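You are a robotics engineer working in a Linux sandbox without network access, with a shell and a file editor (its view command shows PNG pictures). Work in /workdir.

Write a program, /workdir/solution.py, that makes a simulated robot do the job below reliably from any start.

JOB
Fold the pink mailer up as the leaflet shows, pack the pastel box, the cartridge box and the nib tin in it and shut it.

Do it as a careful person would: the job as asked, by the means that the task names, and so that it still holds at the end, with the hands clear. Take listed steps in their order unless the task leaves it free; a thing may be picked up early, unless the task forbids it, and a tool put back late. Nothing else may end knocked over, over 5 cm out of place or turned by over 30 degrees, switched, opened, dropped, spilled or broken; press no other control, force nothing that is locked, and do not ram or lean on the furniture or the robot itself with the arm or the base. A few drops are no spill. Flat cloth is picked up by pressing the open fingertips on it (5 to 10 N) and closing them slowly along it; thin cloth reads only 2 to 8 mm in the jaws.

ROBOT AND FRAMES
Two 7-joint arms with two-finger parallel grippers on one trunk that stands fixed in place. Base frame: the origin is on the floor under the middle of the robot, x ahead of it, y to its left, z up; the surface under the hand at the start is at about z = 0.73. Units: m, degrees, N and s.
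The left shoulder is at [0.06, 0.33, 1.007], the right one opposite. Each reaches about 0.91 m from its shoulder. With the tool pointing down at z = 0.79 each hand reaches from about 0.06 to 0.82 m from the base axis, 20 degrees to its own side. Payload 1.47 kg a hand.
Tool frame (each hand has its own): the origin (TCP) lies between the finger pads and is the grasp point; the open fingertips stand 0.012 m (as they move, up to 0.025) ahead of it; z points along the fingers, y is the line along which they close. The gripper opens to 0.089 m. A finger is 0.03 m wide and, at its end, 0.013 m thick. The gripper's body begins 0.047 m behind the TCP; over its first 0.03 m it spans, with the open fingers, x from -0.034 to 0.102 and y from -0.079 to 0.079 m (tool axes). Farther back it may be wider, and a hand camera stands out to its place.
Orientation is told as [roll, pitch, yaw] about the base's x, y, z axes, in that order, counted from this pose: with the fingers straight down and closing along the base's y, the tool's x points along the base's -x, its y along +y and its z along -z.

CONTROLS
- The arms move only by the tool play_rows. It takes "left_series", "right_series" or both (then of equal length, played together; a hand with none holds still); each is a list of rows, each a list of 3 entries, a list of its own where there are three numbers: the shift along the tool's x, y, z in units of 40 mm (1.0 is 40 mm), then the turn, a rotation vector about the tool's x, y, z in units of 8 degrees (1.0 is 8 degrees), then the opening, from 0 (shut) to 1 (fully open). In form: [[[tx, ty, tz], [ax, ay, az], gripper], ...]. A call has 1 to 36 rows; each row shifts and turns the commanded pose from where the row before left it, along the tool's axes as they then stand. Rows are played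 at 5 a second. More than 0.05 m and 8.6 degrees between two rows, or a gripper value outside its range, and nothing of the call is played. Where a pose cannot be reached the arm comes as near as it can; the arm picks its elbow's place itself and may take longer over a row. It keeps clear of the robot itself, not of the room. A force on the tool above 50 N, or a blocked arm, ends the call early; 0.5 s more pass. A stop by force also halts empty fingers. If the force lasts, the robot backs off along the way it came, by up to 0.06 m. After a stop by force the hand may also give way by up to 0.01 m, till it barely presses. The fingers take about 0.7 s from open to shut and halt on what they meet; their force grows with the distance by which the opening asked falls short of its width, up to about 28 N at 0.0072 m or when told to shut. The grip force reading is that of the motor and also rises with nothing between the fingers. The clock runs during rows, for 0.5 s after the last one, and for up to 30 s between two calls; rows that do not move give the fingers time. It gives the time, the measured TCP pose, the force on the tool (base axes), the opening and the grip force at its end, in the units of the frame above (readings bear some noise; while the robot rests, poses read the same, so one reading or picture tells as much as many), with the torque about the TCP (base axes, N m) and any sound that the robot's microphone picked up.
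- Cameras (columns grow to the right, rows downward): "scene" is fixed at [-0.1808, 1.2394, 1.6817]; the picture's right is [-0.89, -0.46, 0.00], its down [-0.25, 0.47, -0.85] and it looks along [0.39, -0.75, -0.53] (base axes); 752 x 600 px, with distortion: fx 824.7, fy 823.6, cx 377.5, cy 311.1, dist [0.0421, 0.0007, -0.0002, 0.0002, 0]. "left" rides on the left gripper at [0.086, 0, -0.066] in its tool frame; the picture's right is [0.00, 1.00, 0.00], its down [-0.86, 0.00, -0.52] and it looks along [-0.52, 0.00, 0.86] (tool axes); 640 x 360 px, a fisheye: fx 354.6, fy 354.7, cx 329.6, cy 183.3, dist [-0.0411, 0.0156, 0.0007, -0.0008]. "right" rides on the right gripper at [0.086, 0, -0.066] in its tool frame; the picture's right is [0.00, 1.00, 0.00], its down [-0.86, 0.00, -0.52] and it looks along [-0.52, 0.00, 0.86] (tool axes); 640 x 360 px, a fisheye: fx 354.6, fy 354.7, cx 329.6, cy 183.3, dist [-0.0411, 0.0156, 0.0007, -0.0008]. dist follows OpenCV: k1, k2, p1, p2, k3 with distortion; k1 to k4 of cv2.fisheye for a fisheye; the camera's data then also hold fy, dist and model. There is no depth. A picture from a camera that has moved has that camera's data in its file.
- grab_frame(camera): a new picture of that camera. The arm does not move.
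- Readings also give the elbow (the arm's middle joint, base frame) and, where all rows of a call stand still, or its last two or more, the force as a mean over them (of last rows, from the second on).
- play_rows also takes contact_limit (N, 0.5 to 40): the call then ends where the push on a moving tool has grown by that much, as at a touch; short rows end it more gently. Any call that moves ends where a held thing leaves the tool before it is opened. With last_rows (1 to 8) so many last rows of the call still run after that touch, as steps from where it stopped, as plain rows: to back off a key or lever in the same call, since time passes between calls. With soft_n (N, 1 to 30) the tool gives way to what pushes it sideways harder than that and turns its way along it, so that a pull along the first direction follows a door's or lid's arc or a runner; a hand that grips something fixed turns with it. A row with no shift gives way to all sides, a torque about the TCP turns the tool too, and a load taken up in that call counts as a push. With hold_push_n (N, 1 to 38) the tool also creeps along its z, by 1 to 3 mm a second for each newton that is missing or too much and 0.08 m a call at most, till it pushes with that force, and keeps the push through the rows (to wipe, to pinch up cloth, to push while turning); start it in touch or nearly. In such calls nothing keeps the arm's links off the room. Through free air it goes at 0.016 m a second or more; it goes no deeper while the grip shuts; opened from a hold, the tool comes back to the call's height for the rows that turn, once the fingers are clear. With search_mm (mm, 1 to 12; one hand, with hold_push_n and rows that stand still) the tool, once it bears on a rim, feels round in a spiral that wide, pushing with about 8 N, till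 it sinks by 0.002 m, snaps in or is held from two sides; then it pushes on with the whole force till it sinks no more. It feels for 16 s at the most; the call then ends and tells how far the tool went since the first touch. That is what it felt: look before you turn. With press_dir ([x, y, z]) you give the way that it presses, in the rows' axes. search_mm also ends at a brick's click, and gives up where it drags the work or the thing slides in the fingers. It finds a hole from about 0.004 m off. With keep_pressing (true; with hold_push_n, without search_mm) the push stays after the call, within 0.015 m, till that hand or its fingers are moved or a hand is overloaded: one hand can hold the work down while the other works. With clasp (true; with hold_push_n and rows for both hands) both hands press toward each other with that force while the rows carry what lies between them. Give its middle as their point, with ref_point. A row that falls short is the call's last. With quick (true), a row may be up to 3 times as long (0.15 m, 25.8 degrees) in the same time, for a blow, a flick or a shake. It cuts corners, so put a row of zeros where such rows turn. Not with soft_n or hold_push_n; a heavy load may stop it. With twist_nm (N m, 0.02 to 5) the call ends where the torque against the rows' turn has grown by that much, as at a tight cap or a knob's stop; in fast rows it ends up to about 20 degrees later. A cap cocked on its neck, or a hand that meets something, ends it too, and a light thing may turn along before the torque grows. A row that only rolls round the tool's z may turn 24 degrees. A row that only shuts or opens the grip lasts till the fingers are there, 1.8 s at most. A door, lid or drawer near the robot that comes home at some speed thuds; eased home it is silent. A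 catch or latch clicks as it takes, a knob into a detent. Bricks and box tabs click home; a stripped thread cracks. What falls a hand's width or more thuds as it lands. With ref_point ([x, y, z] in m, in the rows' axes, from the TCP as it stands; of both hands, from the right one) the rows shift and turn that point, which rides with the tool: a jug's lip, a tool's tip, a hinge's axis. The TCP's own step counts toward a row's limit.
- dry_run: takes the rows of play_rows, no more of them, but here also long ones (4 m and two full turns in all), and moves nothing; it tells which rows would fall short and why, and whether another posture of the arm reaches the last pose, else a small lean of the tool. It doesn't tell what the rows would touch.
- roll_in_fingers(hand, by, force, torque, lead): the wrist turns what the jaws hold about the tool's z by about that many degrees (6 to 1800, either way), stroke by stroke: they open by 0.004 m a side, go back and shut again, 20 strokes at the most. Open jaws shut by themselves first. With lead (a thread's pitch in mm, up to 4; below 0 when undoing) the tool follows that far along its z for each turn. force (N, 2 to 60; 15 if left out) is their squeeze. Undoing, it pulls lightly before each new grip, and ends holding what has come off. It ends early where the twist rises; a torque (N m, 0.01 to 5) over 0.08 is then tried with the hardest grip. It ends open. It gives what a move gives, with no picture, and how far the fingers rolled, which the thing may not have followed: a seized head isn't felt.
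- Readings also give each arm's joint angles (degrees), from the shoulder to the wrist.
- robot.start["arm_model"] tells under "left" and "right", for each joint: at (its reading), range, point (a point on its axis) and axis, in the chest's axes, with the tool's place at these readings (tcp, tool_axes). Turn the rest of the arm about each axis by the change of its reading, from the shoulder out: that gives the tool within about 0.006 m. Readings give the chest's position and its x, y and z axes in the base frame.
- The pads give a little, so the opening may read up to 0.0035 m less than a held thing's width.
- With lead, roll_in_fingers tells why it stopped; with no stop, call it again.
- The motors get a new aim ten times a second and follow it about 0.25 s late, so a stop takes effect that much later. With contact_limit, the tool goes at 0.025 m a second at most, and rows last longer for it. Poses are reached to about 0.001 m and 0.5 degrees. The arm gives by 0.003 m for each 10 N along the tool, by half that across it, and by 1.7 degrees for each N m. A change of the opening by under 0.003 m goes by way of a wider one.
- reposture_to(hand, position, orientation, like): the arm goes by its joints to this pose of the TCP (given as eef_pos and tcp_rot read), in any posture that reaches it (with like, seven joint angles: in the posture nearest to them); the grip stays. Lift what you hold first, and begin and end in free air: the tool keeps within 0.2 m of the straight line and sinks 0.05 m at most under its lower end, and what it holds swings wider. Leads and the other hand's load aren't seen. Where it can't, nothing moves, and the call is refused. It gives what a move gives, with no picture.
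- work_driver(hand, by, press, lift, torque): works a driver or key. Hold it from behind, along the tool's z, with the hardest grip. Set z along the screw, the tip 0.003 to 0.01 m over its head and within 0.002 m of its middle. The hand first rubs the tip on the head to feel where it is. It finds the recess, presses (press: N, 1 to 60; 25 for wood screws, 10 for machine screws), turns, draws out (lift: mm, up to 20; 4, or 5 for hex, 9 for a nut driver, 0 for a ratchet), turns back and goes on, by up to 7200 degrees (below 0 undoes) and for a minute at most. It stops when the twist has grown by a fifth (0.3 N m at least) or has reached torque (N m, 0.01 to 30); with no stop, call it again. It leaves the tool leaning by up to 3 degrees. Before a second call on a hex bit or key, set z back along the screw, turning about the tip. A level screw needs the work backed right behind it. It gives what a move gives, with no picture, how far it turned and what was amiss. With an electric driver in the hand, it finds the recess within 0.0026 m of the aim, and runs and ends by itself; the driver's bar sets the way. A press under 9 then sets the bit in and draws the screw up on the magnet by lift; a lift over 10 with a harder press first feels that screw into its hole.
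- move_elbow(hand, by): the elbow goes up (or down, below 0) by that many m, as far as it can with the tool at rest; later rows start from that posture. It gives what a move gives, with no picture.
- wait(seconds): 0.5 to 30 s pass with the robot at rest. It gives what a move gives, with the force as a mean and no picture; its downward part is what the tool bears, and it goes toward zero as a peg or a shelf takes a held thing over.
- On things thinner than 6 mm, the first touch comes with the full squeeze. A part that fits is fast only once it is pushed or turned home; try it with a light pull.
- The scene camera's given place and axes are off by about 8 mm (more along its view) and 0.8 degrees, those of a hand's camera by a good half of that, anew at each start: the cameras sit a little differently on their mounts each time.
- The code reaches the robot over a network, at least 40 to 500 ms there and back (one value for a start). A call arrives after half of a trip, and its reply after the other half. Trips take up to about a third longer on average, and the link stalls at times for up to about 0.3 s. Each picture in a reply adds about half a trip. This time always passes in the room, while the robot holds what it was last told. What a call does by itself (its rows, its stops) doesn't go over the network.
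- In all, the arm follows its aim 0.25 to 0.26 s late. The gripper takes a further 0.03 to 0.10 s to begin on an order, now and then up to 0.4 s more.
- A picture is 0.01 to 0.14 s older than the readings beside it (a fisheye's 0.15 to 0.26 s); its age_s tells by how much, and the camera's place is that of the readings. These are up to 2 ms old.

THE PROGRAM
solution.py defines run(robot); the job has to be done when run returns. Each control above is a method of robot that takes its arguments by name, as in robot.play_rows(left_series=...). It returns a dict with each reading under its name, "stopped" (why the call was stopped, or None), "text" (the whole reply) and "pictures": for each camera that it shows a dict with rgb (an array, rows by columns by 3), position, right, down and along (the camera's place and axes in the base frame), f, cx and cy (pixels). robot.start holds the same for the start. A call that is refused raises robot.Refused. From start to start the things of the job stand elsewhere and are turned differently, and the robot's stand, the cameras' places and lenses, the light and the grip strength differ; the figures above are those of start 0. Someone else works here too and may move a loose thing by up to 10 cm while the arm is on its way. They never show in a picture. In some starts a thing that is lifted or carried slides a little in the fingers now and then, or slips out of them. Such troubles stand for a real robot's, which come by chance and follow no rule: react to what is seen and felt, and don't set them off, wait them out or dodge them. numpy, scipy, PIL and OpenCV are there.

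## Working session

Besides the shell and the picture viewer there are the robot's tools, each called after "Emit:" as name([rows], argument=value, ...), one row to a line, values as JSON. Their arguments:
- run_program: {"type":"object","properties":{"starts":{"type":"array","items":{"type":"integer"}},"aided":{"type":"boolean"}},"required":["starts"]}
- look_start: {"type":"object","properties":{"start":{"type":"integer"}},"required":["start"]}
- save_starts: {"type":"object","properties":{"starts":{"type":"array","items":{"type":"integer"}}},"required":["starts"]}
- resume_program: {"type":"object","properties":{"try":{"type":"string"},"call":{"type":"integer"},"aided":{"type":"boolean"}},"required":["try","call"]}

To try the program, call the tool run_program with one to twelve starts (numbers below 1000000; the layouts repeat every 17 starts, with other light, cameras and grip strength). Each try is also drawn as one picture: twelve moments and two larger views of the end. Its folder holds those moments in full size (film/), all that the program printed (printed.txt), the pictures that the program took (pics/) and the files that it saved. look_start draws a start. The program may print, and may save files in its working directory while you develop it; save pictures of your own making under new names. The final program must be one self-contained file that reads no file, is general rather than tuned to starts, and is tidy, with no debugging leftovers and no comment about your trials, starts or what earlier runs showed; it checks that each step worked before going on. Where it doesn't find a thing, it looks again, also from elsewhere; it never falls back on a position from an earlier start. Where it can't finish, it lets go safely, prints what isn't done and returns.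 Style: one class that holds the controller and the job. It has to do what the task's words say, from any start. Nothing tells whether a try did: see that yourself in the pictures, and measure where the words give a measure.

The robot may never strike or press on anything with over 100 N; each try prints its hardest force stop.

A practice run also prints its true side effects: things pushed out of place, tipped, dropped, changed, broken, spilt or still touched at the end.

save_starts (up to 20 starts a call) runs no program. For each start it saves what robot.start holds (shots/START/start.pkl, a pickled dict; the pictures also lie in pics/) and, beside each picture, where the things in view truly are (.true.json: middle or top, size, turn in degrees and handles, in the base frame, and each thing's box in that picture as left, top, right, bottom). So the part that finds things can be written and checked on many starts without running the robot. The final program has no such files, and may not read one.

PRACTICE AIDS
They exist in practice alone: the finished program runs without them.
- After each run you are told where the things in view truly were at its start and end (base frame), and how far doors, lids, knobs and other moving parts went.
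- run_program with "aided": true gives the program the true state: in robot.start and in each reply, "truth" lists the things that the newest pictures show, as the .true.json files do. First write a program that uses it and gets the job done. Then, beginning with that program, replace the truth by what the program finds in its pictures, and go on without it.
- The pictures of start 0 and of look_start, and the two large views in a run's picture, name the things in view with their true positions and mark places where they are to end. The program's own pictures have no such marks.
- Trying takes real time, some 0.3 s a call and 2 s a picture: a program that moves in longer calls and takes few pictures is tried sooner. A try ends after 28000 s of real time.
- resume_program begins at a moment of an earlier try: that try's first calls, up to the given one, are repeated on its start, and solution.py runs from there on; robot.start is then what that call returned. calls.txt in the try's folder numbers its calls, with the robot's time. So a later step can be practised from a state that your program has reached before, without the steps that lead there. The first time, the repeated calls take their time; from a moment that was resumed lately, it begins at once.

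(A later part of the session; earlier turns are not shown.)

```bash
cd /workdir; sed -n 1,420p job.py
```

```text
import re
from collections import namedtuple
from itertools import product

import cv2
import numpy as np
from scipy import ndimage
from scipy.optimize import minimize
from scipy.spatial.transform import Rotation

Pose = namedtuple('Pose', 'p R gap step', defaults=(25,))
Frame = namedtuple('Frame', 'origin axes')
Picture = namedtuple('Picture', 'hand lens camera tint kind blush')

HANDS = ('left', 'right')
OTHER = {'left': 'right', 'right': 'left'}
SIDE = {'left': -1, 'right': 1}
SHOULDER = {'left': np.array([60., 330., 0.]), 'right': np.array([60., -330., 0.])}
UP = np.array([0., 0., 1.])
TOOL_DOWN = np.diag([-1., 1., -1.])
OPEN = 88.8
CARD = 2.6

THINGS = {'pastel box': (78, 50, 18), 'cartridge box': (58, 40, 17), 'nib tin': (60, 36, 17)}

# The flat blank in mm: x to its right side, y toward its lid, from the middle of its floor.
# Each panel has its parent and its outline, which runs anticlockwise and begins with the crease.
PANELS = {
    'floor': (None, [(-88, -49), (88, -49), (88, 49), (-88, 49)]),
    'front wall': ('floor', [(85, -49), (-85, -49), (-85, -104), (-10, -104), (-7, -97), (0, -94), (7, -97), (10, -104),
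                             (85, -104)]),
    'back wall': ('floor', [(-85, 49), (85, 49), (85, 104), (-85, 104)]),
    'lid': ('back wall', [(-77.3, 104), (77.3, 104), (77.3, 198.5), (-77.3, 198.5)]),
    'tuck': ('lid', [(-73, 198.5), (73, 198.5), (73, 228), (70.5, 238), (63, 245.5), (53, 248), (-53, 248), (-63, 245.5),
                     (-70.5, 238), (-73, 228)]),
    'right front ear': ('front wall', [(85, -51.5), (85, -102), (106, -100.5), (130, -85), (130, -56), (126, -52)]),
    'right back ear': ('back wall', [(85, 102), (85, 51.5), (126, 52), (130, 56), (130, 85), (106, 100.5)]),
    'right outer wall': ('floor', [(88, 50), (88, -50), (143, -50), (143, 50)]),
    'right wall top': ('right outer wall', [(143, 46.5), (143, -46.5), (150, -46.5), (150, 46.5)]),
    'right inner wall': ('right wall top', [(150, 46.5), (150, -46.5), (203.5, -43), (203.5, -10), (205.5, -9), (205.5, 9),
                                            (203.5, 10), (203.5, 43)]),
    'right wing': ('lid', [(77.3, 192), (77.3, 107), (92, 110), (107, 124), (123.5, 148), (123.5, 177)])}
PANELS.update({name.replace('right', 'left'):
               (parent.replace('right', 'left'), [(-x, y) for x, y in ring[1::-1] + ring[:1:-1]])
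               for name, (parent, ring) in PANELS.items() if 'right' in name})
HALF_OUTLINE = [(85, -104), (85, -102), (106, -100.5), (130, -85), (130, -51), (143, -50), (150, -46.5), (203.5, -43),
                (203.5, 43), (150, 46.5), (143, 50), (130, 51), (130, 85), (106, 100.5), (85, 103), (77.3, 107),
                (92, 110), (107, 124), (123.5, 148), (123.5, 177), (77.3, 192), (73, 198.5), (73, 228), (67, 242),
                (53, 248)]
OUTLINE = np.array(HALF_OUTLINE + [(-x, y) for x, y in HALF_OUTLINE[::-1]])
# Where a finger can push the blank: x, y, the middle heading of the push and how far it may stray from that.
PINS = [(145, 57.3, 225, 45), (145, -57.3, 135, 45), (112, 108, 182, 42), (92.3, 198.8, 216, 36), (183, 51.5, 266, 10),
        (183, -51.5, 94, 10), (45, -110.8, 90, 10), (30, 254.8, 270, 10), (218.5, 28, 180, 10), (218.5, -28, 180, 10)]
BALANCE = 49j
GYRATION = 122
CELL = 4
MAP_CORNER = 100 - 800j
MAP_SHAPE = (250, 400)
MAP = MAP_CORNER + CELL * (np.arange(MAP_SHAPE[0])[:, None] + 0.5 + 1j * (np.arange(MAP_SHAPE[1]) + 0.5))


def require(condition, trouble):
    if not condition:
        raise RuntimeError(trouble)


def vec(*values):
    return np.array(values, float)


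def cos(angle):
    return np.cos(np.radians(angle))


def sin(angle):
    return np.sin(np.radians(angle))


def heading(angle):
    return vec(cos(angle), sin(angle), 0)


def azimuth(v):
    return np.degrees(np.arctan2(v[1], v[0]))


def wrap(angle):
    return (angle + 180) % 360 - 180


def flat(v):
    """A point or direction as a complex number in the table's plane."""
    return complex(v[0], v[1])


def turn(axis, angle):
    return Rotation.from_rotvec(np.asarray(axis, float) * angle, degrees=True).as_matrix()


def rotvec(R):
    return Rotation.from_matrix(R).as_rotvec(degrees=True)


def ahead(gap):
    """How far the fingertips stand ahead of the TCP at this opening."""
    return np.sqrt(55 ** 2 - (gap / 2 - 8.9) ** 2) - 29.85


def tip(pose):
    return pose.p + pose.R[:, 2] * ahead(pose.gap)


def shifted(pose, by, step=25):
    return Pose(pose.p + by, pose.R, pose.gap, step)


def point(frame, *local):
    return frame.origin + frame.axes @ vec(*local)


def inner(frame, x, y, angle):
    """A frame that stands at (x, y) of another, turned by the angle."""
    return Frame(point(frame, x, y, 0), frame.axes @ turn(UP, angle))


def stance(frame, spot, camera, lean=(0, 0), gap=0, part=(0, 0), step=25):
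    """The pose that puts a part of the fingertips (an offset from their middle) on a spot of the frame.

    camera is the heading of the camera's side, lean how far the wrist leans toward the frame's x and y.
    """
    side, up = frame.axes @ heading(camera), frame.axes[:, 2]
    tilt = turn(np.cross(up, frame.axes @ vec(*lean, 0)), 1)
    R = tilt @ np.stack([side, np.cross(side, up), -up], 1)
    return Pose(point(frame, *spot) - tilt @ frame.axes @ vec(*part, 0) - R[:, 2] * ahead(gap), R, gap, step)


def swung(pose, hinge, angle, step=25):
    """The pose carried round a crease: the frame's y axis, turning from its x toward its z."""
    spin, pivot = turn(np.cross(hinge.axes[:, 0], hinge.axes[:, 2]), angle), point(hinge, 0, 0, CARD / 2)
    return Pose(pivot + spin @ (pose.p - pivot), spin @ pose.R, pose.gap, step)


def on_flap(angle, length, depth):
    """Where an upright finger's inner edge stands to hold a flap at this angle, reaching so deep past its end."""
    reach = (length * cos(angle), length * sin(angle) - depth) if angle < 90 else \
        ((length - depth) * cos(angle), (length - depth) * sin(angle))
    return reach[0] + CARD / 2 * sin(angle), 0, reach[1] + CARD / 2 * (1 - cos(angle))


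def along_outline(corners, spacing):
    """Evenly spaced points round a polygon, as complex numbers."""
    ring = np.r_[corners, corners[:1]] @ (1, 1j)
    run = np.r_[0, np.cumsum(abs(np.diff(ring)))]
    return np.interp(np.arange(0, run[-1], spacing), run, ring)


def footprint(frame, outline, margin=0):
    """The cells of the map that an outline in this frame covers, or comes within the margin of."""
    cells = (flat(frame.origin) + flat(frame.axes[:, 0]) * (outline @ (1, 1j)) - MAP_CORNER) / CELL
    mask = cv2.fillPoly(np.zeros(MAP_SHAPE, np.uint8), [np.c_[cells.imag, cells.real].astype(np.int32)], 1)
    return distances(mask > 0) <= margin


def sample_map(chart, spots):
    cells = (np.asarray(spots) - MAP_CORNER) / CELL
    return chart[np.clip(cells.real.astype(int), 0, MAP_SHAPE[0] - 1), np.clip(cells.imag.astype(int), 0, MAP_SHAPE[1] - 1)]


def distances(mask):
    return CELL * ndimage.distance_transform_edt(~mask)


def base_of(name):
    return vec((1, 1), (1, -1), (-1, -1), (-1, 1)) * THINGS[name][:2] / 2


def edge_marks(spacing):
    """Points along all panels' edges: each one's panel, its place and the edge's direction."""
    marks = []
    for number, (_, ring) in enumerate(PANELS.values()):
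        for a, b in zip(ring, ring[1:] + ring[:1]):
            edge = vec(*b, 0) - vec(*a, 0)
            count = max(1, round(np.linalg.norm(edge) / spacing))
            marks += [(number, vec(*a, 0) + edge * (k + 0.5) / count, edge / np.linalg.norm(edge)) for k in range(count)]
    return [np.array(column) for column in zip(*marks)]


MARK_PANEL, MARK_PLACE, MARK_WAY = edge_marks(5)


def panel_frames(box, folds):
    """The origins and axes that carry the flat panels to their places, for these angles of the creases."""
    frames = {None: Frame(point(box, 0, 0, CARD / 2), box.axes)}
    for name, (parent, ring) in PANELS.items():
        start, crease = vec(*ring[0], 0), vec(*ring[1], 0) - vec(*ring[0], 0)
        frames[name] = frames[parent]
        if folds.get(name):
            spin = turn(crease / np.linalg.norm(crease), folds[name])
            frames[name] = Frame(point(frames[parent], *(start - spin @ start)), frames[parent].axes @ spin)
    return Frame(*(np.array(column[1:]) for column in zip(*frames.values())))


def project(picture, mount, points):
    """The pixels of points in a hand's fisheye, whose mount is off by this shift and turn."""
    f, fy, cx, cy, dist = picture.lens
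    seen = ((points - picture.camera.origin) @ picture.camera.axes - mount[:3]) @ turn(mount[3:], 1)
    radius = np.hypot(seen[..., 0], seen[..., 1]) + 1e-9
    angle = np.arctan2(radius, seen[..., 2])
    angle *= np.polyval([*dist[::-1], 1], np.minimum(angle, 1.4) ** 2)
    return seen[..., :2] * (angle / radius)[..., None] * (f, fy) + (cx, cy)


def mark_pixels(picture, mount, frames, ahead_by=0):
    """Where the edge marks show, each on the face turned to the camera, and which face that is."""
    facing = np.sign(((picture.camera.origin - frames.origin) * frames.axes[:, :, 2]).sum(1))[MARK_PANEL]
    places = MARK_PLACE + ahead_by * MARK_WAY + np.outer(facing, UP * CARD / 2)
    return project(picture, mount, frames.origin[MARK_PANEL] + np.einsum('nij,nj->ni', frames.axes[MARK_PANEL], places)), facing


def silhouette(picture, pixels):
    mask = np.zeros(picture.kind.shape, np.uint8)
    for number in range(len(PANELS)):
        cv2.fillPoly(mask, [np.round(8 * pixels[MARK_PANEL == number]).astype(np.int32)], 1, shift=3)
    return mask


def sample(image, pixels, order=0):
    return ndimage.map_coordinates(image, [pixels[..., 1], pixels[..., 0]], order=order)


def match_edges(picture, mount, frames, reach):
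    """Pairs marks on the mailer's silhouette with steps from pink to wood: gives the marks, normals and pixels."""
    pixels, facing = mark_pixels(picture, mount, frames)
    way = mark_pixels(picture, mount, frames, 1)[0] - pixels
    normals = way[:, ::-1] * (-1, 1) * (facing / np.linalg.norm(way, axis=1))[:, None]
    mask = silhouette(picture, pixels)
    marks = np.flatnonzero(sum(sample(mask, pixels + k * normals) for k in (2.5, 4, 6)) == 0)
    offsets = np.arange(-reach - 6, reach + 7)
    lines = pixels[marks, None] + offsets[:, None] * normals[marks, None]
    kind, blush = sample(picture.kind, lines), sample(picture.blush, lines, 1)
    slope = np.maximum(0, np.roll(blush, 1, 1) - np.roll(blush, -1, 1))
    step = (np.roll(kind, 3, 1) > 0) & (np.roll(kind, -5, 1) < 0) & (abs(offsets) <= reach)
    merit = step * slope * (1 - 0.5 * (offsets / reach) ** 2)
    around = slope ** 2 * (abs(offsets - offsets[merit.argmax(1), None]) <= 2)
    found = merit.max(1, initial=0) > 0
    marks, shift = marks[found], around[found] @ offsets / around[found].sum(1)
    return marks, normals[marks], pixels[marks] + shift[:, None] * normals[marks]


def coloured(picture, name):
    """The pixels that have a thing's colour."""
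    red, blue, light = np.moveaxis(picture.tint, -1, 0)
    return {'pastel box': (blue > 0.45) & (red < -0.26) & (light > -1.2),
            'cartridge box': (red > -0.33) & ((blue < -0.28) | (red < -0.11) & (blue < 0.2) & (light > 0.3)) & (red < 0.05),
            'nib tin': (red < -0.44) & (blue < 0.27) & (light > -1)}[name]


def pushes():
    """Each push of the blank: the finger's spot, its way in, the push's direction and the blank's turn per mm."""
    found = []
    for x, y, middle, spread in PINS:
        for angle in np.linspace(middle - spread, middle + spread, 2 * (spread // 10) + 1):
            push = np.array([complex(x, y), complex(cos(middle), sin(middle)), complex(cos(angle), sin(angle))])
            found += [push, -push.conj()]
    spot, inward, direction = np.array(found).T
    return spot, inward, direction, ((spot - BALANCE).conj() * direction).imag / GYRATION ** 2


def pushed(middle, yaw, direction, curve, length):
    """Where a push leaves the blank's middle of balance, and its yaw in radians."""
    swing = curve * length
    return middle + direction * np.exp(1j * (yaw + swing / 2)) * length * np.sinc(swing / 2 / np.pi), yaw + swing


class MailerJob:
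    def __init__(self, robot):
        self.robot = robot
        self.reply = robot.start
        self.aim = {hand: self.measured(hand) for hand in HANDS}
        self.table = Frame(vec(0, 0, 730), np.eye(3))
        self.wood = {}
        self.mount = {hand: np.zeros(6) for hand in HANDS}
        self.box = None
        self.folds = {}
        self.things = {}
        self.parked = set()
        self.busy = set()
        self.clicks = 0
        self.lid_lean = 6

    # Controller

    def measured(self, hand):
        R = Rotation.from_euler('xyz', self.reply[hand + '_tcp_rot'], degrees=True).as_matrix() @ TOOL_DOWN
        return Pose(1000 * vec(*self.reply[hand + '_eef_pos']), R, 1000 * self.reply[hand + '_finger_gap'])

    def force(self, hand):
        return vec(*self.reply.get(hand + '_mean force', self.reply[hand + '_contact_force']))

    def route(self, hand, poses, swing=6):
        """One pose a row, from the present aim through the given poses."""
        path = [self.aim[hand]]
        for goal in poses:
            start = path[-1]
            spin = rotvec(start.R.T @ goal.R)
            rows = max(np.linalg.norm(goal.p - start.p) / goal.step, np.linalg.norm(spin) / swing)
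            rows = max(1, int(np.ceil(rows - 1e-3)))
            path += [Pose(start.p + (goal.p - start.p) * k / rows, start.R @ turn(spin, k / rows), goal.gap, goal.step)
                     for k in range(1, rows + 1)]
        return path[1:]

    def rows(self, hand, path):
        return [[(a.R.T @ (b.p - a.p) / 40).tolist(), (rotvec(a.R.T @ b.R) / 8).tolist(),
                 float(np.clip(b.gap / OPEN, 0, 1))] for a, b in zip([self.aim[hand]] + path, path)]

    def send(self, hand, path, **options):
        """Plays the rows; gives why they ended early, if they did."""
        self.reply = self.robot.play_rows(**{hand + '_series': self.rows(hand, path)}, **options)
        stopped = self.reply['stopped']
        self.clicks += 'click' in self.reply['text']
        if stopped:
            self.aim[OTHER[hand]] = self.measured(OTHER[hand])._replace(gap=self.aim[OTHER[hand]].gap)
        if stopped or 'short by' in self.reply['text']:
            self.aim[hand] = self.measured(hand)._replace(gap=path[-1].gap)
            return stopped or 'out of reach'
        self.aim[hand] = path[-1]
        return None

    def move(self, hand, *poses, swing=6, rest=0, **options):
        """Moves through the poses; gives None, or why the hand did not get there.

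        Card that slides off a finger ends a call and slackens both hands, so then both take up their aims again.
        """
        path = self.route(hand, poses, swing)
        path += [path[-1]] * rest
        for _ in range(12):
            holding = self.aim[OTHER[hand]]
            trouble = self.send(hand, path[:36], **options)
            row = re.search(r'row (\d+).*left the tool', self.reply['text'])
            if row:
                self.send(OTHER[hand], self.route(OTHER[hand], [holding._replace(step=5)]))
                path = self.route(hand, path[min(int(row[1]), len(path)) - 1:], swing)
            elif trouble or len(path) <= 36:
                return trouble
            else:
                path = path[36:]
        return 'stopped again and again'

    def home(self, hand, pose):
        """Goes to a pose in free air by the joints, in the arm's natural posture."""
        outward = azimuth(pose.p - SHOULDER[hand])
        like = [SIDE[hand] * outward, 10, 0, 120, 0, 50, -SIDE[hand] * wrap(azimuth(pose.R[:, 0]) - outward)]
        angles = Rotation.from_matrix(pose.R @ TOOL_DOWN).as_euler('xyz', degrees=True)
        self.reply = self.robot.reposture_to(hand=hand, position=(pose.p / 1000).tolist(),
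                                             orientation=angles.tolist(), like=like)
        self.aim[hand] = pose._replace(gap=self.aim[hand].gap)

    def upright(self, pose, height):
        axis = np.cross(pose.R[:, 2], -UP)
        R = turn(axis / max(np.linalg.norm(axis), 1e-9), np.degrees(np.arccos(min(1, -pose.R[2, 2])))) @ pose.R
        spot = tip(pose)
        spot[2] = max(spot[2], self.table.origin[2] + height)
        return Pose(spot + UP * ahead(pose.gap), R, pose.gap, 50)

    def fly(self, hand, goal, height, later=0, rest=0):
        """Rises to the height, turns the way that the wrist allows, crosses over and eases down to the goal."""
        a, b = self.upright(self.aim[hand], height), self.upright(goal, height)
        out_a, out_b = azimuth(a.p - SHOULDER[hand]), azimuth(b.p - SHOULDER[hand])
        twist = -SIDE[hand] * self.reply[hand + '_joint angles'][6]
        twist += wrap(azimuth(a.R[:, 0]) - out_a - twist)
        spin = wrap(azimuth(b.R[:, 0]) + later - out_b) - later - twist + wrap(out_b - out_a)
        rows = int(max(1, np.ceil(abs(spin) / 22), np.ceil(np.linalg.norm(b.p - a.p) / 50)))
        across = [Pose(a.p + (b.p - a.p) * k / rows, turn(UP, spin * k / rows) @ a.R, goal.gap, 50)
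                  for k in range(1, rows + 1)]
        drop = tip(b)[2] - tip(goal)[2]
        down = [shifted(goal, UP * rise, 45) for rise in (drop, 70, 40, 20, 7, 0) if rise <= drop + 1e-6]
        return self.move(hand, a, a, *across, *down, swing=22.5, rest=rest, quick=True)

    def land(self, hand, pose, sink):
        """The poses that set the fingers down gently and push them in by sink, without a sideways thrust."""
        back = heading(azimuth(SHOULDER[hand] - pose.p))
        return [shifted(pose, 5 * UP, 8), shifted(pose, -2 * UP, 2), shifted(pose, (0.3 * back - UP) * sink, 2.5)]

    def hold(self, hand, pose, height, push=28):
        """Pins the card to the table with the shut fingers."""
        self.busy.add(hand)
        self.fly(hand, shifted(pose, 20 * UP), height)
        self.move(hand, *self.land(hand, pose, 5), rest=1)
        for _ in range(2):
            felt = self.force(hand)
            more = vec(felt[0] / 4, felt[1] / 4, (felt[2] - push) / 3)
            self.move(hand, shifted(self.aim[hand], np.clip(more, -6, 6), 2.5), rest=1)

    def press(self, hand, toward, newtons, give=0.4, most=12):
        """Moves on toward something till it pushes back with this force; tells whether it does."""
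        for _ in range(6):
            missing = newtons + self.force(hand) @ toward
            if abs(missing) < max(1, 0.2 * newtons):
                return True
            more = np.clip(missing * give, -3, min(3, most))
            most -= more
            if abs(more) < 0.2 or self.move(hand, shifted(self.aim[hand], toward * more, 1.5), rest=2):
                break
        return False

    # Seeing

    def picture(self, hand):
        return self.develop(hand, self.robot.grab_frame(camera=hand)['pictures'][hand])

    def develop(self, hand, shot):
        """Tells each pixel's tint against the table's wood, and whether it is pink (1), wood (-1) or neither."""
        rgb = shot['rgb'].astype(np.float32) + 4
        red, green, blue = np.moveaxis(np.log(cv2.GaussianBlur(rgb, (0, 0), 0.8)), -1, 0)
        tint = np.dstack([red - green, blue - green, green])
        if hand not in self.wood:
            self.wood[hand] = np.median(tint[(red - blue > 0.35) & (green - blue > 0.12) & (red - green > 0.08)], 0)
        tint -= self.wood[hand]
        lit = tint[..., 2] > -1.1
        pink = lit & (abs(tint[..., 0] - 0.15) < 0.25) & (abs(tint[..., 1] - 0.39) < 0.19)
```

```bash
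cd /workdir; sed -n 420,830p job.py
```

```text
        pink = lit & (abs(tint[..., 0] - 0.15) < 0.25) & (abs(tint[..., 1] - 0.39) < 0.19)
        wood = lit & (abs(tint[..., 0] - 0.03) < 0.14) & (abs(tint[..., 1]) < 0.18)
        camera = Frame(1000 * vec(*shot['position']), np.c_[shot['right'], shot['down'], shot['along']])
        return Picture(hand, [shot[key] for key in ('f', 'fy', 'cx', 'cy', 'dist')], camera, tint,
                       pink.astype(np.int8) - wood, rgb[..., 2] - rgb[..., 1] * np.exp(self.wood[hand][1]))

    def from_above(self, picture, image, height=0):
        """An image of the picture's size, laid out on the map of the table."""
        spots = np.dstack([MAP.real, MAP.imag, np.full(MAP_SHAPE, self.table.origin[2] + height)])
        return sample(image, project(picture, self.mount[picture.hand], spots))

    def agreement(self, pictures, box, folds):
        """How many more pink pixels than wood pixels the mailer would cover."""
        frames = panel_frames(box, folds)
        return sum(int(p.kind[silhouette(p, mark_pixels(p, self.mount[p.hand], frames)[0]) > 0].sum()) for p in pictures)

    def search(self, pictures, guesses):
        """The mailer's rough place: the best that a climb from any of the guesses (x, y, yaw) leads to."""
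        def climb(guess, rounds):
            return minimize(lambda place: -self.agreement(pictures, inner(self.table, *place), self.folds), guess,
                            method='Nelder-Mead', options={'maxfev': rounds, 'xatol': 1, 'fatol': 50, 'initial_simplex':
                                                           guess + np.r_[np.zeros((1, 3)), np.diag([30, 30, 12])]})
        best = min((climb(vec(*guess), 45) for guess in guesses), key=lambda result: result.fun)
        return inner(self.table, *climb(best.x, 120).x)

    def fit(self, sittings, slack=None, calibrate=False):
        """Fits the mailer's edges to pictures; gives the share of found edges that agree, and its place's doubt in mm.

        Each sitting is a rough place and the pictures taken of it there; the last one tells where it is now.
        slack holds how many degrees each crease may be off. With calibrate, the cameras' mounts are fitted too.
        """
        slack = slack or {}
        places = [(*box.origin[:2], azimuth(box.axes[:, 0])) for box, _ in sittings]
        state = np.r_[self.mount['left'], self.mount['right'], [self.folds.get(name, 0) for name in slack], np.ravel(places)]
        expected = np.r_[np.zeros(12), state[12:]]
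        spread = np.r_[([4] * 3 + [0.45] * 3) * 2, list(slack.values()), [15, 15, 6] * len(places)]
        free = np.arange(0 if calibrate else 12, len(state))

        def views(state):
            folds = {**self.folds, **dict(zip(slack, state[12:]))}
            for place, (_, pictures) in zip(state[12 + len(slack):].reshape(-1, 3), sittings):
                frames = panel_frames(inner(self.table, *place), folds)
                yield from ((p, state[:12].reshape(2, 6)[HANDS.index(p.hand)], frames) for p in pictures)

        def misses(state):
            return np.concatenate([((mark_pixels(*view)[0][marks] - pixels) * normals).sum(1)
                                   for view, (marks, normals, pixels) in zip(views(state), matches)])
        for reach in (18, 14, 10, 7, 5, 4, 4):
            matches = [match_edges(*view, reach) for view in views(state)]
            miss = misses(state)
            slopes = np.stack([misses(state + 0.1 * (np.arange(len(state)) == k)) - miss for k in free], 1) / 0.1
            step = np.zeros(len(free))
            for _ in range(4):
                weight = 1 / (1 + ((miss + slopes @ step) * 5 / reach) ** 2)
                doubt = np.linalg.inv((slopes.T * weight) @ slopes + np.diag(spread[free] ** -2.))
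                step = -doubt @ ((slopes.T * weight) @ miss + ((state - expected) / spread ** 2)[free])
            state[free] += step
        self.mount = dict(zip(HANDS, state[:12].reshape(2, 6)))
        self.folds.update(zip(slack, state[12:]))
        self.box = inner(self.table, *state[-3:])
        self.debug = state, matches, misses(state), np.sqrt(np.diag(doubt))
        matches = [match_edges(*view, 14) for view in views(state)]
        miss = misses(state)
        return (abs(miss) < 2).sum() / (len(miss) + 1), np.sqrt(np.diag(doubt)[-3:] @ (1, 1, 2))

    def find_thing(self, pictures, name):
        """A thing's frame on the table, from the coloured patch that is most like its silhouette; None if none is."""
        size = vec(*THINGS[name])
        corners = np.array([(x, y, z) for x, y in base_of(name) for z in (0, size[2])])
        best = 0.75, None
        for picture in pictures:
            mask = cv2.morphologyEx(coloured(picture, name).astype(np.uint8), cv2.MORPH_CLOSE, np.ones((5, 5), np.uint8))
            count, labels = cv2.connectedComponents(mask)
            spread = self.from_above(picture, labels, size[2])
            for label in np.flatnonzero(abs(np.bincount(spread.ravel()) * CELL ** 2 / size[0] / size[1] - 1.35) < 0.7):
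                hull = cv2.convexHull(np.argwhere(labels == label)[:, ::-1].astype(np.float32))
                middle = MAP[spread == label].mean()

                def unlikeness(place):
                    frame = inner(self.table, *place)
                    pixels = project(picture, self.mount[picture.hand], frame.origin + corners @ frame.axes.T)
                    outline = cv2.convexHull(pixels.astype(np.float32))
                    shared = cv2.intersectConvexConvex(hull, outline)[0]
                    return -shared / (cv2.contourArea(hull) + cv2.contourArea(outline) - shared)
                guess = min((vec(middle.real, middle.imag, yaw) for yaw in range(0, 180, 10)), key=unlikeness)
                result = minimize(unlikeness, guess, method='Nelder-Mead', options={
                    'xatol': 0.1, 'initial_simplex': guess + np.r_[np.zeros((1, 3)), np.diag([4, 4, 6])]})
                if -result.fun > best[0]:
                    best = -result.fun, inner(self.table, *result.x)
        self.debug = best[0]
        return best[1]

    def snap(self, hand, pose, height):
        """Takes a picture from this pose, with the fingers open and the hand at rest."""
        self.fly(hand, pose._replace(gap=OPEN), height, rest=2)
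        return self.picture(hand)

    def circle(self, middle, height):
        """Three pairs of pictures of the table round a spot, each pair with the hands turned another way."""
        pairs = []
        for along, camera in ((-170, 180), (0, 90), (70, 0)):
            for hand in HANDS:
                spot = (np.clip(middle.real + along, 310, 570), middle.imag - 175 * SIDE[hand], height)
                self.fly(hand, stance(self.table, spot, -SIDE[hand] * camera, gap=OPEN), height, rest=2)
            pairs.append([self.picture(hand) for hand in HANDS])
        return pairs

    def find_blank(self, pictures):
        """The flat blank's rough place, wherever it lies."""
        labels, count = ndimage.label(sum(self.from_above(p, p.kind) for p in pictures) > 0)
        require(count, 'the mailer is not to be seen')
        middle = MAP[labels == 1 + np.bincount(labels.ravel())[1:].argmax()].mean()
        origins = {yaw: middle - BALANCE * flat(heading(yaw)) for yaw in range(0, 360, 45)}
        return self.search(pictures, [(origin.real, origin.imag, yaw) for yaw, origin in origins.items()])

    def calibrate(self, middle, height):
        """Finds the flat blank, and by it how the cameras truly sit on the hands; gives the pictures."""
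        for _ in range(3):
            pairs = self.circle(middle, height)
            guess = self.find_blank(pairs[0] + pairs[1])
            sittings = [(self.search(pair, [(*guess.origin[:2], azimuth(guess.axes[:, 0]))]), pair) for pair in pairs]
            share, doubt = self.fit(sittings, calibrate=True)
            if share > 0.8 and doubt < 2:
                return sum(pairs, [])
            self.mount = {hand: np.zeros(6) for hand in HANDS}
            middle, height = (middle + flat(guess.origin)) / 2, 300
        raise RuntimeError('the flat mailer was not found')

    def bare_table(self, pictures, height):
        """The cells of the map where most pictures show wood or the blank at this height."""
        blank, votes = footprint(self.box, OUTLINE, 40), 0
        for picture in pictures:
            dark = ndimage.label(picture.tint[..., 2] < -0.8)[0]
            fingers = ndimage.binary_dilation(np.isin(dark, dark[-1][dark[-1] > 0]), iterations=4)
            kind = self.from_above(picture, picture.kind, height)
            votes += self.from_above(picture, ~fingers, height) * np.where((kind < 0) | (kind > 0) & blank, 1, -1)
        return votes > 0

    def survey(self):
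        """Finds the blank and the things, the table's front edge and all that stands in the way on it."""
        pictures = self.calibrate(500 - 65j, 300)
        for name in THINGS:
            self.things[name] = self.find_thing(pictures, name) or self.seek(name)
        table = ndimage.binary_opening(self.bare_table(pictures, 0), np.ones((4, 4)))
        self.edge = np.median(MAP.real[table.argmax(0), 0][abs(MAP.imag[0] + 65) < 300]) - CELL / 2
        free = self.bare_table(pictures, 8) | (MAP.real < self.edge + 24) | footprint(self.box, OUTLINE)
        for name, frame in self.things.items():
            free |= footprint(frame, base_of(name), 16)
        self.blocked = ndimage.binary_opening(~free, np.ones((3, 3)))

    def seek(self, name, near=None):
        """Looks for a thing near where it was, and then all over the table."""
        spots = [] if near is None else [('left', near)]
        spots += [(hand, complex(x, -y * SIDE[hand])) for hand in HANDS for y in (100, 340) for x in (400, 620)]
        for hand, spot in spots:
            if hand in self.busy:
                continue
            frame = self.find_thing([self.overlook(hand, spot)], name)
            if frame:
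                return frame
        raise RuntimeError(f'the {name} was not found')

    def overlook(self, hand, spot, height=280):
        """A picture of the table round a spot, from high on the hand's own side."""
        reach = spot - 90j * SIDE[hand] - flat(SHOULDER[hand])
        spot = flat(SHOULDER[hand]) + reach * np.clip(abs(reach), 300, 590) / abs(reach)
        self.make_way(OTHER[hand])
        return self.snap(hand, stance(self.table, (spot.real, spot.imag, height), -90 * SIDE[hand]), height)

    def make_way(self, hand):
        """Takes an idle hand far to its own side."""
        rest = stance(self.table, (400, -430 * SIDE[hand], 280), -90 * SIDE[hand], gap=OPEN)
        if hand not in self.busy and np.linalg.norm(self.aim[hand].p - rest.p) > 20:
            self.fly(hand, rest, 280)

    def locate(self, hand, creases=(), y=-70):
        """Looks at the mailer from beside it: measures these creases and corrects its place."""
        for lift in (0, 60, 110):
            pose = stance(self.half(hand), (140 + lift / 3, y, 185 + lift), y / 2)
            pictures = [self.snap(hand, pose, 110)]
            guess = self.box
            for name in creases:
                self.folds[name] = max(range(0, 121, 5), key=lambda angle: self.agreement(
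                    pictures, guess, {**self.folds, name: angle}))
            if lift:
                guess = self.search(pictures, [(*guess.origin[:2], azimuth(guess.axes[:, 0]))])
            share, doubt = self.fit([(guess, pictures)], {name: 8 for name in self.folds})
            if share > 0.7 and doubt < 2.5:
                return
            self.box = guess
        raise RuntimeError('the mailer was lost from sight')

    # Carrying the things

    def grip_pose(self, frame, size, grip, gap, rise=0, step=25):
        """The jaws across a thing's upper part; grip is their place along it and their lean along and across it."""
        along, lean, roll = grip
        height = max(size[2] - 8, 3 + 15 * sin(abs(lean)) + (size[1] / 2 + 20) * sin(abs(roll)))
        return stance(frame, (along, 0, height + rise), 0, (lean, roll), gap, step=step)

    def strain(self, hand, pose):
        """By how much a pose at the table overtaxes the arm or crowds the room, roughly in mm."""
        wrist = flat(tip(pose) - 295 * pose.R[:, 2] - SHOULDER[hand])
        twist = wrap(azimuth(pose.R[:, 0]) - np.angle(wrist, True))
        lens = flat(pose.p + pose.R @ (100, 0, -70))
        crowded = 40 - self.clearance(np.array(lens)) if lens.real > pose.p[0] + 30 else 0
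        return sum(max(0, excess) for excess in (abs(wrist) - 685, 270 - abs(wrist), 2 * (abs(twist) - 150), crowded))

    def reckon_room(self, without=None):
        blocked = self.blocked.copy()
        for name, frame in self.things.items():
            if name != without:
                blocked |= footprint(frame, base_of(name))
        self.room = distances(blocked)

    def parking(self, name, hand):
        """How well each cell of the map suits for a thing to wait in while the mailer is folded: 0 at best."""
        self.reckon_room(name)
        margins = [self.clearance(MAP + 30) - 46, self.clearance(MAP - 30) - 46, self.room - 60, MAP.real - self.edge - 80,
                   distances(footprint(self.box, OUTLINE)) - 70, sample_map(distances(self.blocked), MAP - 100j) - 30]
        for arm in {'left', hand}:
            reach = abs(MAP - 40j - flat(SHOULDER[arm]))
            margins += [685 - reach, reach - 320]
        apart = np.minimum(abs(MAP - self.site), abs(MAP - self.bench)) - 295
        return np.minimum(0, np.min(margins, 0)) + np.minimum(0, apart) * (1 if hand == 'left' else 0.02)

    def packing_grip(self, name):
        """The thing's frame, turned the better way for the grip by which it is packed, that grip and its strain."""
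        size = THINGS[name]
        grip = size[0] / 2 - 20, 12, 0
        return min(((frame, grip, self.strain('left', self.grip_pose(frame, size, grip, OPEN)))
                    for frame in (inner(self.things[name], 0, 0, flip) for flip in (0, 180))), key=lambda option: option[2])

    def plan_parking(self, name):
        """The hand, the frames from and to, and the grip that move a thing out of the way with the least strain."""
        size, options = THINGS[name], []
        for hand in HANDS:
            merit = self.parking(name, hand) - 0.01 * abs(MAP - flat(self.things[name].origin))
            spot = MAP.ravel()[merit.argmax()]
            for flip, yaw, lean, roll in product((0, 180), (-90, 90), (0, 12, -12, 22, -22, 30, -30), (0, 8, -8)):
                ends = inner(self.things[name], 0, 0, flip), inner(self.table, spot.real, spot.imag, yaw)
                cost = sum(self.strain(hand, self.grip_pose(end, size, (0, lean, roll), OPEN)) for end in ends)
                options.append((cost + 0.3 * abs(lean) + 2 * abs(roll) + 50 * (hand == 'right'), hand, *ends, (0, lean, roll)))
        return min(options, key=lambda option: option[0])[1:]

    def pick(self, hand, name, frame, grip, height):
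        """Looks at a thing from close above and grips it; tells whether it is in the fingers."""
        size = THINGS[name]
        above = self.grip_pose(frame, size, (grip[0], 0, 0), OPEN, 105)
        if self.strain(hand, above) > 0:
            above = self.grip_pose(frame, size, grip, OPEN, 105)
        seen = self.find_thing([self.snap(hand, above, height)], name)
        self.things[name] = seen or self.seek(name, flat(frame.origin))
        twist = wrap(2 * (azimuth(self.things[name].axes[:, 0]) - azimuth(frame.axes[:, 0]))) / 2
        if not seen or np.linalg.norm(seen.origin - frame.origin) > 20 or abs(twist) > 15:
            return False
        frame = Frame(seen.origin, frame.axes @ turn(UP, twist))
        self.move(hand, self.grip_pose(frame, size, grip, size[1] + 22, 60), self.grip_pose(frame, size, grip, size[1] + 22, 20))
        if not self.move(hand, self.grip_pose(frame, size, grip, size[1] + 22, step=5), contact_limit=8):
            self.move(hand, *(self.grip_pose(frame, size, grip, size[1] + slack) for slack in (8, -12)), rest=3)
            self.move(hand, shifted(self.aim[hand], 8 * UP, 8), shifted(self.aim[hand], 40 * UP, 16))
            if self.holds(hand, name):
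                return True
        self.move(hand, shifted(self.aim[hand]._replace(gap=size[1] + 22), 60 * UP, 15))
        return False

    def holds(self, hand, name):
        return abs(self.measured(hand).gap - THINGS[name][1]) < 6

    def set_down(self, hand, frame, size, grip, rise):
        loose = self.grip_pose(frame, size, grip, size[1] + 7, rise)
        self.move(hand, self.grip_pose(frame, size, grip, size[1] - 12, rise + 6, 12), loose._replace(gap=size[1] - 12, step=3),
                  loose, loose, loose, shifted(loose, 16 * UP, 8))

    def clear_site(self):
        """Moves each thing that lies in the way, or lies badly for packing, to where it can wait."""
        for _ in range(12):
            astray = [name for name, frame in self.things.items()
                      if name not in self.parked and (sample_map(self.parking(name, 'left'), flat(frame.origin)) < -8
                                                      or self.packing_grip(name)[2] > 10)]
            if not astray:
                return
            self.park(max(astray, key=lambda name: self.things[name].origin[0]))
        raise RuntimeError('the things could not be cleared out of the way')

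    def park(self, name):
        hand, start, goal, grip = self.plan_parking(name)
        size = THINGS[name]
        self.make_way(OTHER[hand])
        if self.pick(hand, name, start, grip, 120):
            self.fly(hand, self.grip_pose(goal, size, grip, size[1] - 12, 20), 90)
            self.set_down(hand, goal, size, grip, 0.5 + abs(grip[2]) / 3)
            seen = self.find_thing([self.snap(hand, self.grip_pose(goal, size, (0, 0, 0), OPEN, 110), 0)], name)
            self.things[name] = seen or self.seek(name, (flat(start.origin) + flat(goal.origin)) / 2)
            if hand == 'left' and np.linalg.norm(self.things[name].origin - goal.origin) < 15:
                self.parked.add(name)

    def stow(self, hand, size, grip, first, last):
        """Lowers the held thing into the mailer where the jaws have room, and slides it on to its place."""
        def place(x, y):
            return Frame(point(self.box, x, y, CARD), self.box.axes @ turn(UP, -90))

        def held(x, y, rise):
            return self.grip_pose(place(x, y), size, grip, size[1] - 12, rise, 20)

        def finger(x, back, depth, step=4):
            spot = (x - np.sign(last) * (size[1] / 2 + back), -22, CARD + size[2] - depth)
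            return stance(self.box, spot, -90, (0, -12), 0, (0, -15), step)
        entry, depth = size[0] / 2 - 48, size[0] / 2 - 36
        self.fly(hand, held(-235, -30, 75), 90)
        self.move(hand, held(-140, -44, 75), held(first, -44, 75), held(first, entry, 70), held(first, entry, 30), held(first, depth, 20))
        self.set_down(hand, place(first, depth), size, grip, 0.5 if first != last else 13.5)
        if first != last:
            self.move(hand, *[finger(first, 10, -6, 15)] * 2, finger(first, 10, 3), finger(first, 3, 3), finger(first, 6, 3),
                      finger(first, 6, 9), finger(last, 12.2, 9, 6), rest=1)
            self.move(hand, finger(last, 16, 9), finger(last, 16, -8, 8))
        gap = self.aim[hand].gap
        self.move(hand, *(stance(self.box, spot, -90, (0, -12), gap) for spot in ((0, -25, 45), (0, -35, 80), (0, -80, 110))))

    # Placing the blank

    def choose_site(self):
        """The front wall is to overhang the table's edge; the side flaps need finger room there and farther in."""
        self.room = distances(self.blocked)
        near, far = self.edge + 80, max(480, self.edge + 80)
        rim = -1j * along_outline(OUTLINE, 16)
        swept = np.concatenate([near + rim] + [x + rim[rim.real < 105] for x in np.linspace(near, far, 4)])
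        y = max(range(-260, 160, 4), key=lambda y: min(46, self.clearance(swept + 1j * y).min()) - 0.02 * abs(y + 25))
        self.site, self.bench = complex(near + BALANCE.imag, y), complex(far, y)

    def place_blank(self):
        """Pushes the blank to the site, with a look after each push."""
        for _ in range(24):
            self.reckon_room()
            if self.misplacement(*self.balance()) < 14:
                return
            push = self.plan_push()
            require(push, 'no push brings the blank to the front of the table')
            self.make_way(OTHER[push[0]])
            self.push_blank(*push)
            self.track_blank()
        raise RuntimeError('the blank did not come to the front of the table')

    def track_blank(self):
        middle = self.balance()[0]
        hand = min(HANDS, key=lambda hand: abs(middle - flat(SHOULDER[hand])))
        pictures = [self.overlook(hand, middle)]
        share, doubt = self.fit([(self.search(pictures, [(*self.box.origin[:2], azimuth(self.box.axes[:, 0]))]), pictures)])
        if share < 0.8 or doubt > 2:
            self.calibrate(500 - 65j, 300)

    def clearance(self, spots):
        """How far spots of the table (complex numbers) are from things that must not be touched."""
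        return sample_map(self.room, spots)

    def misplacement(self, middle, yaw):
        return np.hypot(abs(middle - self.site), 200 * np.angle(np.exp(1j * (yaw + np.pi / 2))))

    def balance(self):
        return complex(*point(self.box, 0, BALANCE.imag, 0)[:2]), np.radians(azimuth(self.box.axes[:, 0]))

    def plan_push(self):
        """The first push (hand, number, length) of a short series that brings the blank to the work site."""
        spot, inward, direction, curve = (v[None, :, None] for v in pushes())
        lengths = vec(0, 8, 16, 28, 44, 62, 82, 104, 128, 154, 182)
        rim = along_outline(OUTLINE, 24) - BALANCE
        middle, yaw = (np.array([v]) for v in self.balance())
        first, best = None, (np.inf, None)
        for depth in range(1, 8):
            middles, yaws = pushed(middle[:, None, None], yaw[:, None, None], direction, curve, lengths)
            spin = np.exp(1j * yaws)
            finger = middles + spin * (spot - BALANCE - 14 * inward * (lengths == 0))
            room = self.clearance(middles[..., None] + spin[..., None] * rim).min(-1)
            free = (room >= np.minimum(room[..., :1], 14)) & (middles.real > self.edge + 70)
            free &= (self.clearance(finger) > 30) & (finger.real > max(self.edge, 240))
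            reach = [abs(finger - complex(*SHOULDER[hand][:2])) for hand in HANDS]
            able = [np.logical_and.accumulate(free & (r > 240) & (r < 700), -1) for r in reach]
            cost = np.where((able[0] | able[1]) & (lengths > 0), self.misplacement(middles, yaws), np.inf).ravel()
            order = np.argsort(cost)[:np.isfinite(cost).sum()]
            if not len(order):
                break
            middles, yaws = middles.ravel()[order], yaws.ravel()[order]
            grain = max(6, min(30, cost[order[0]] / 4))
            cells = np.round(np.c_[middles.real, middles.imag, 150 * yaws] / grain)
            keep = np.sort(np.unique(cells, axis=0, return_index=True)[1])[:70]
            parent, number, length = np.unravel_index(order[keep], finger.shape)
            if first is None:
                left = able[0] & (~able[1] | (reach[0] < reach[1]))
                first = np.c_[~left[parent, number, length], number, lengths[length]]
            else:
                first = first[parent]
            middle, yaw = middles[keep], yaws[keep]
            score = max(cost[order[0]], 8) + 6 * depth
            if score < best[0]:
                best = score, first[0]
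            if cost[order[0]] < 12:
                break
        return None if best[1] is None else (HANDS[int(best[1][0])], int(best[1][1]), best[1][2])

    def push_blank(self, hand, number, length):
        spot, inward, direction, curve = (v[number] for v in pushes())
        middles, yaws = pushed(*self.balance(), direction, curve, np.linspace(0, length, int(length // 30) + 2))
        track = middles + np.exp(1j * yaws) * (spot - BALANCE)
        track = np.r_[track[0] - 14 * inward * np.exp(1j * yaws[0]), track]
        half = len(track) // 2
        outward = np.angle(track[half] - complex(*SHOULDER[hand][:2]), True)

        def awkward(flip):
            camera = np.degrees(yaws) + flip
            lens = track[1:] + 100 * np.exp(1j * np.radians(camera))
            crowded = (self.clearance(lens) < 10) & (cos(camera) > 0.3) | (lens.real < 200)
```

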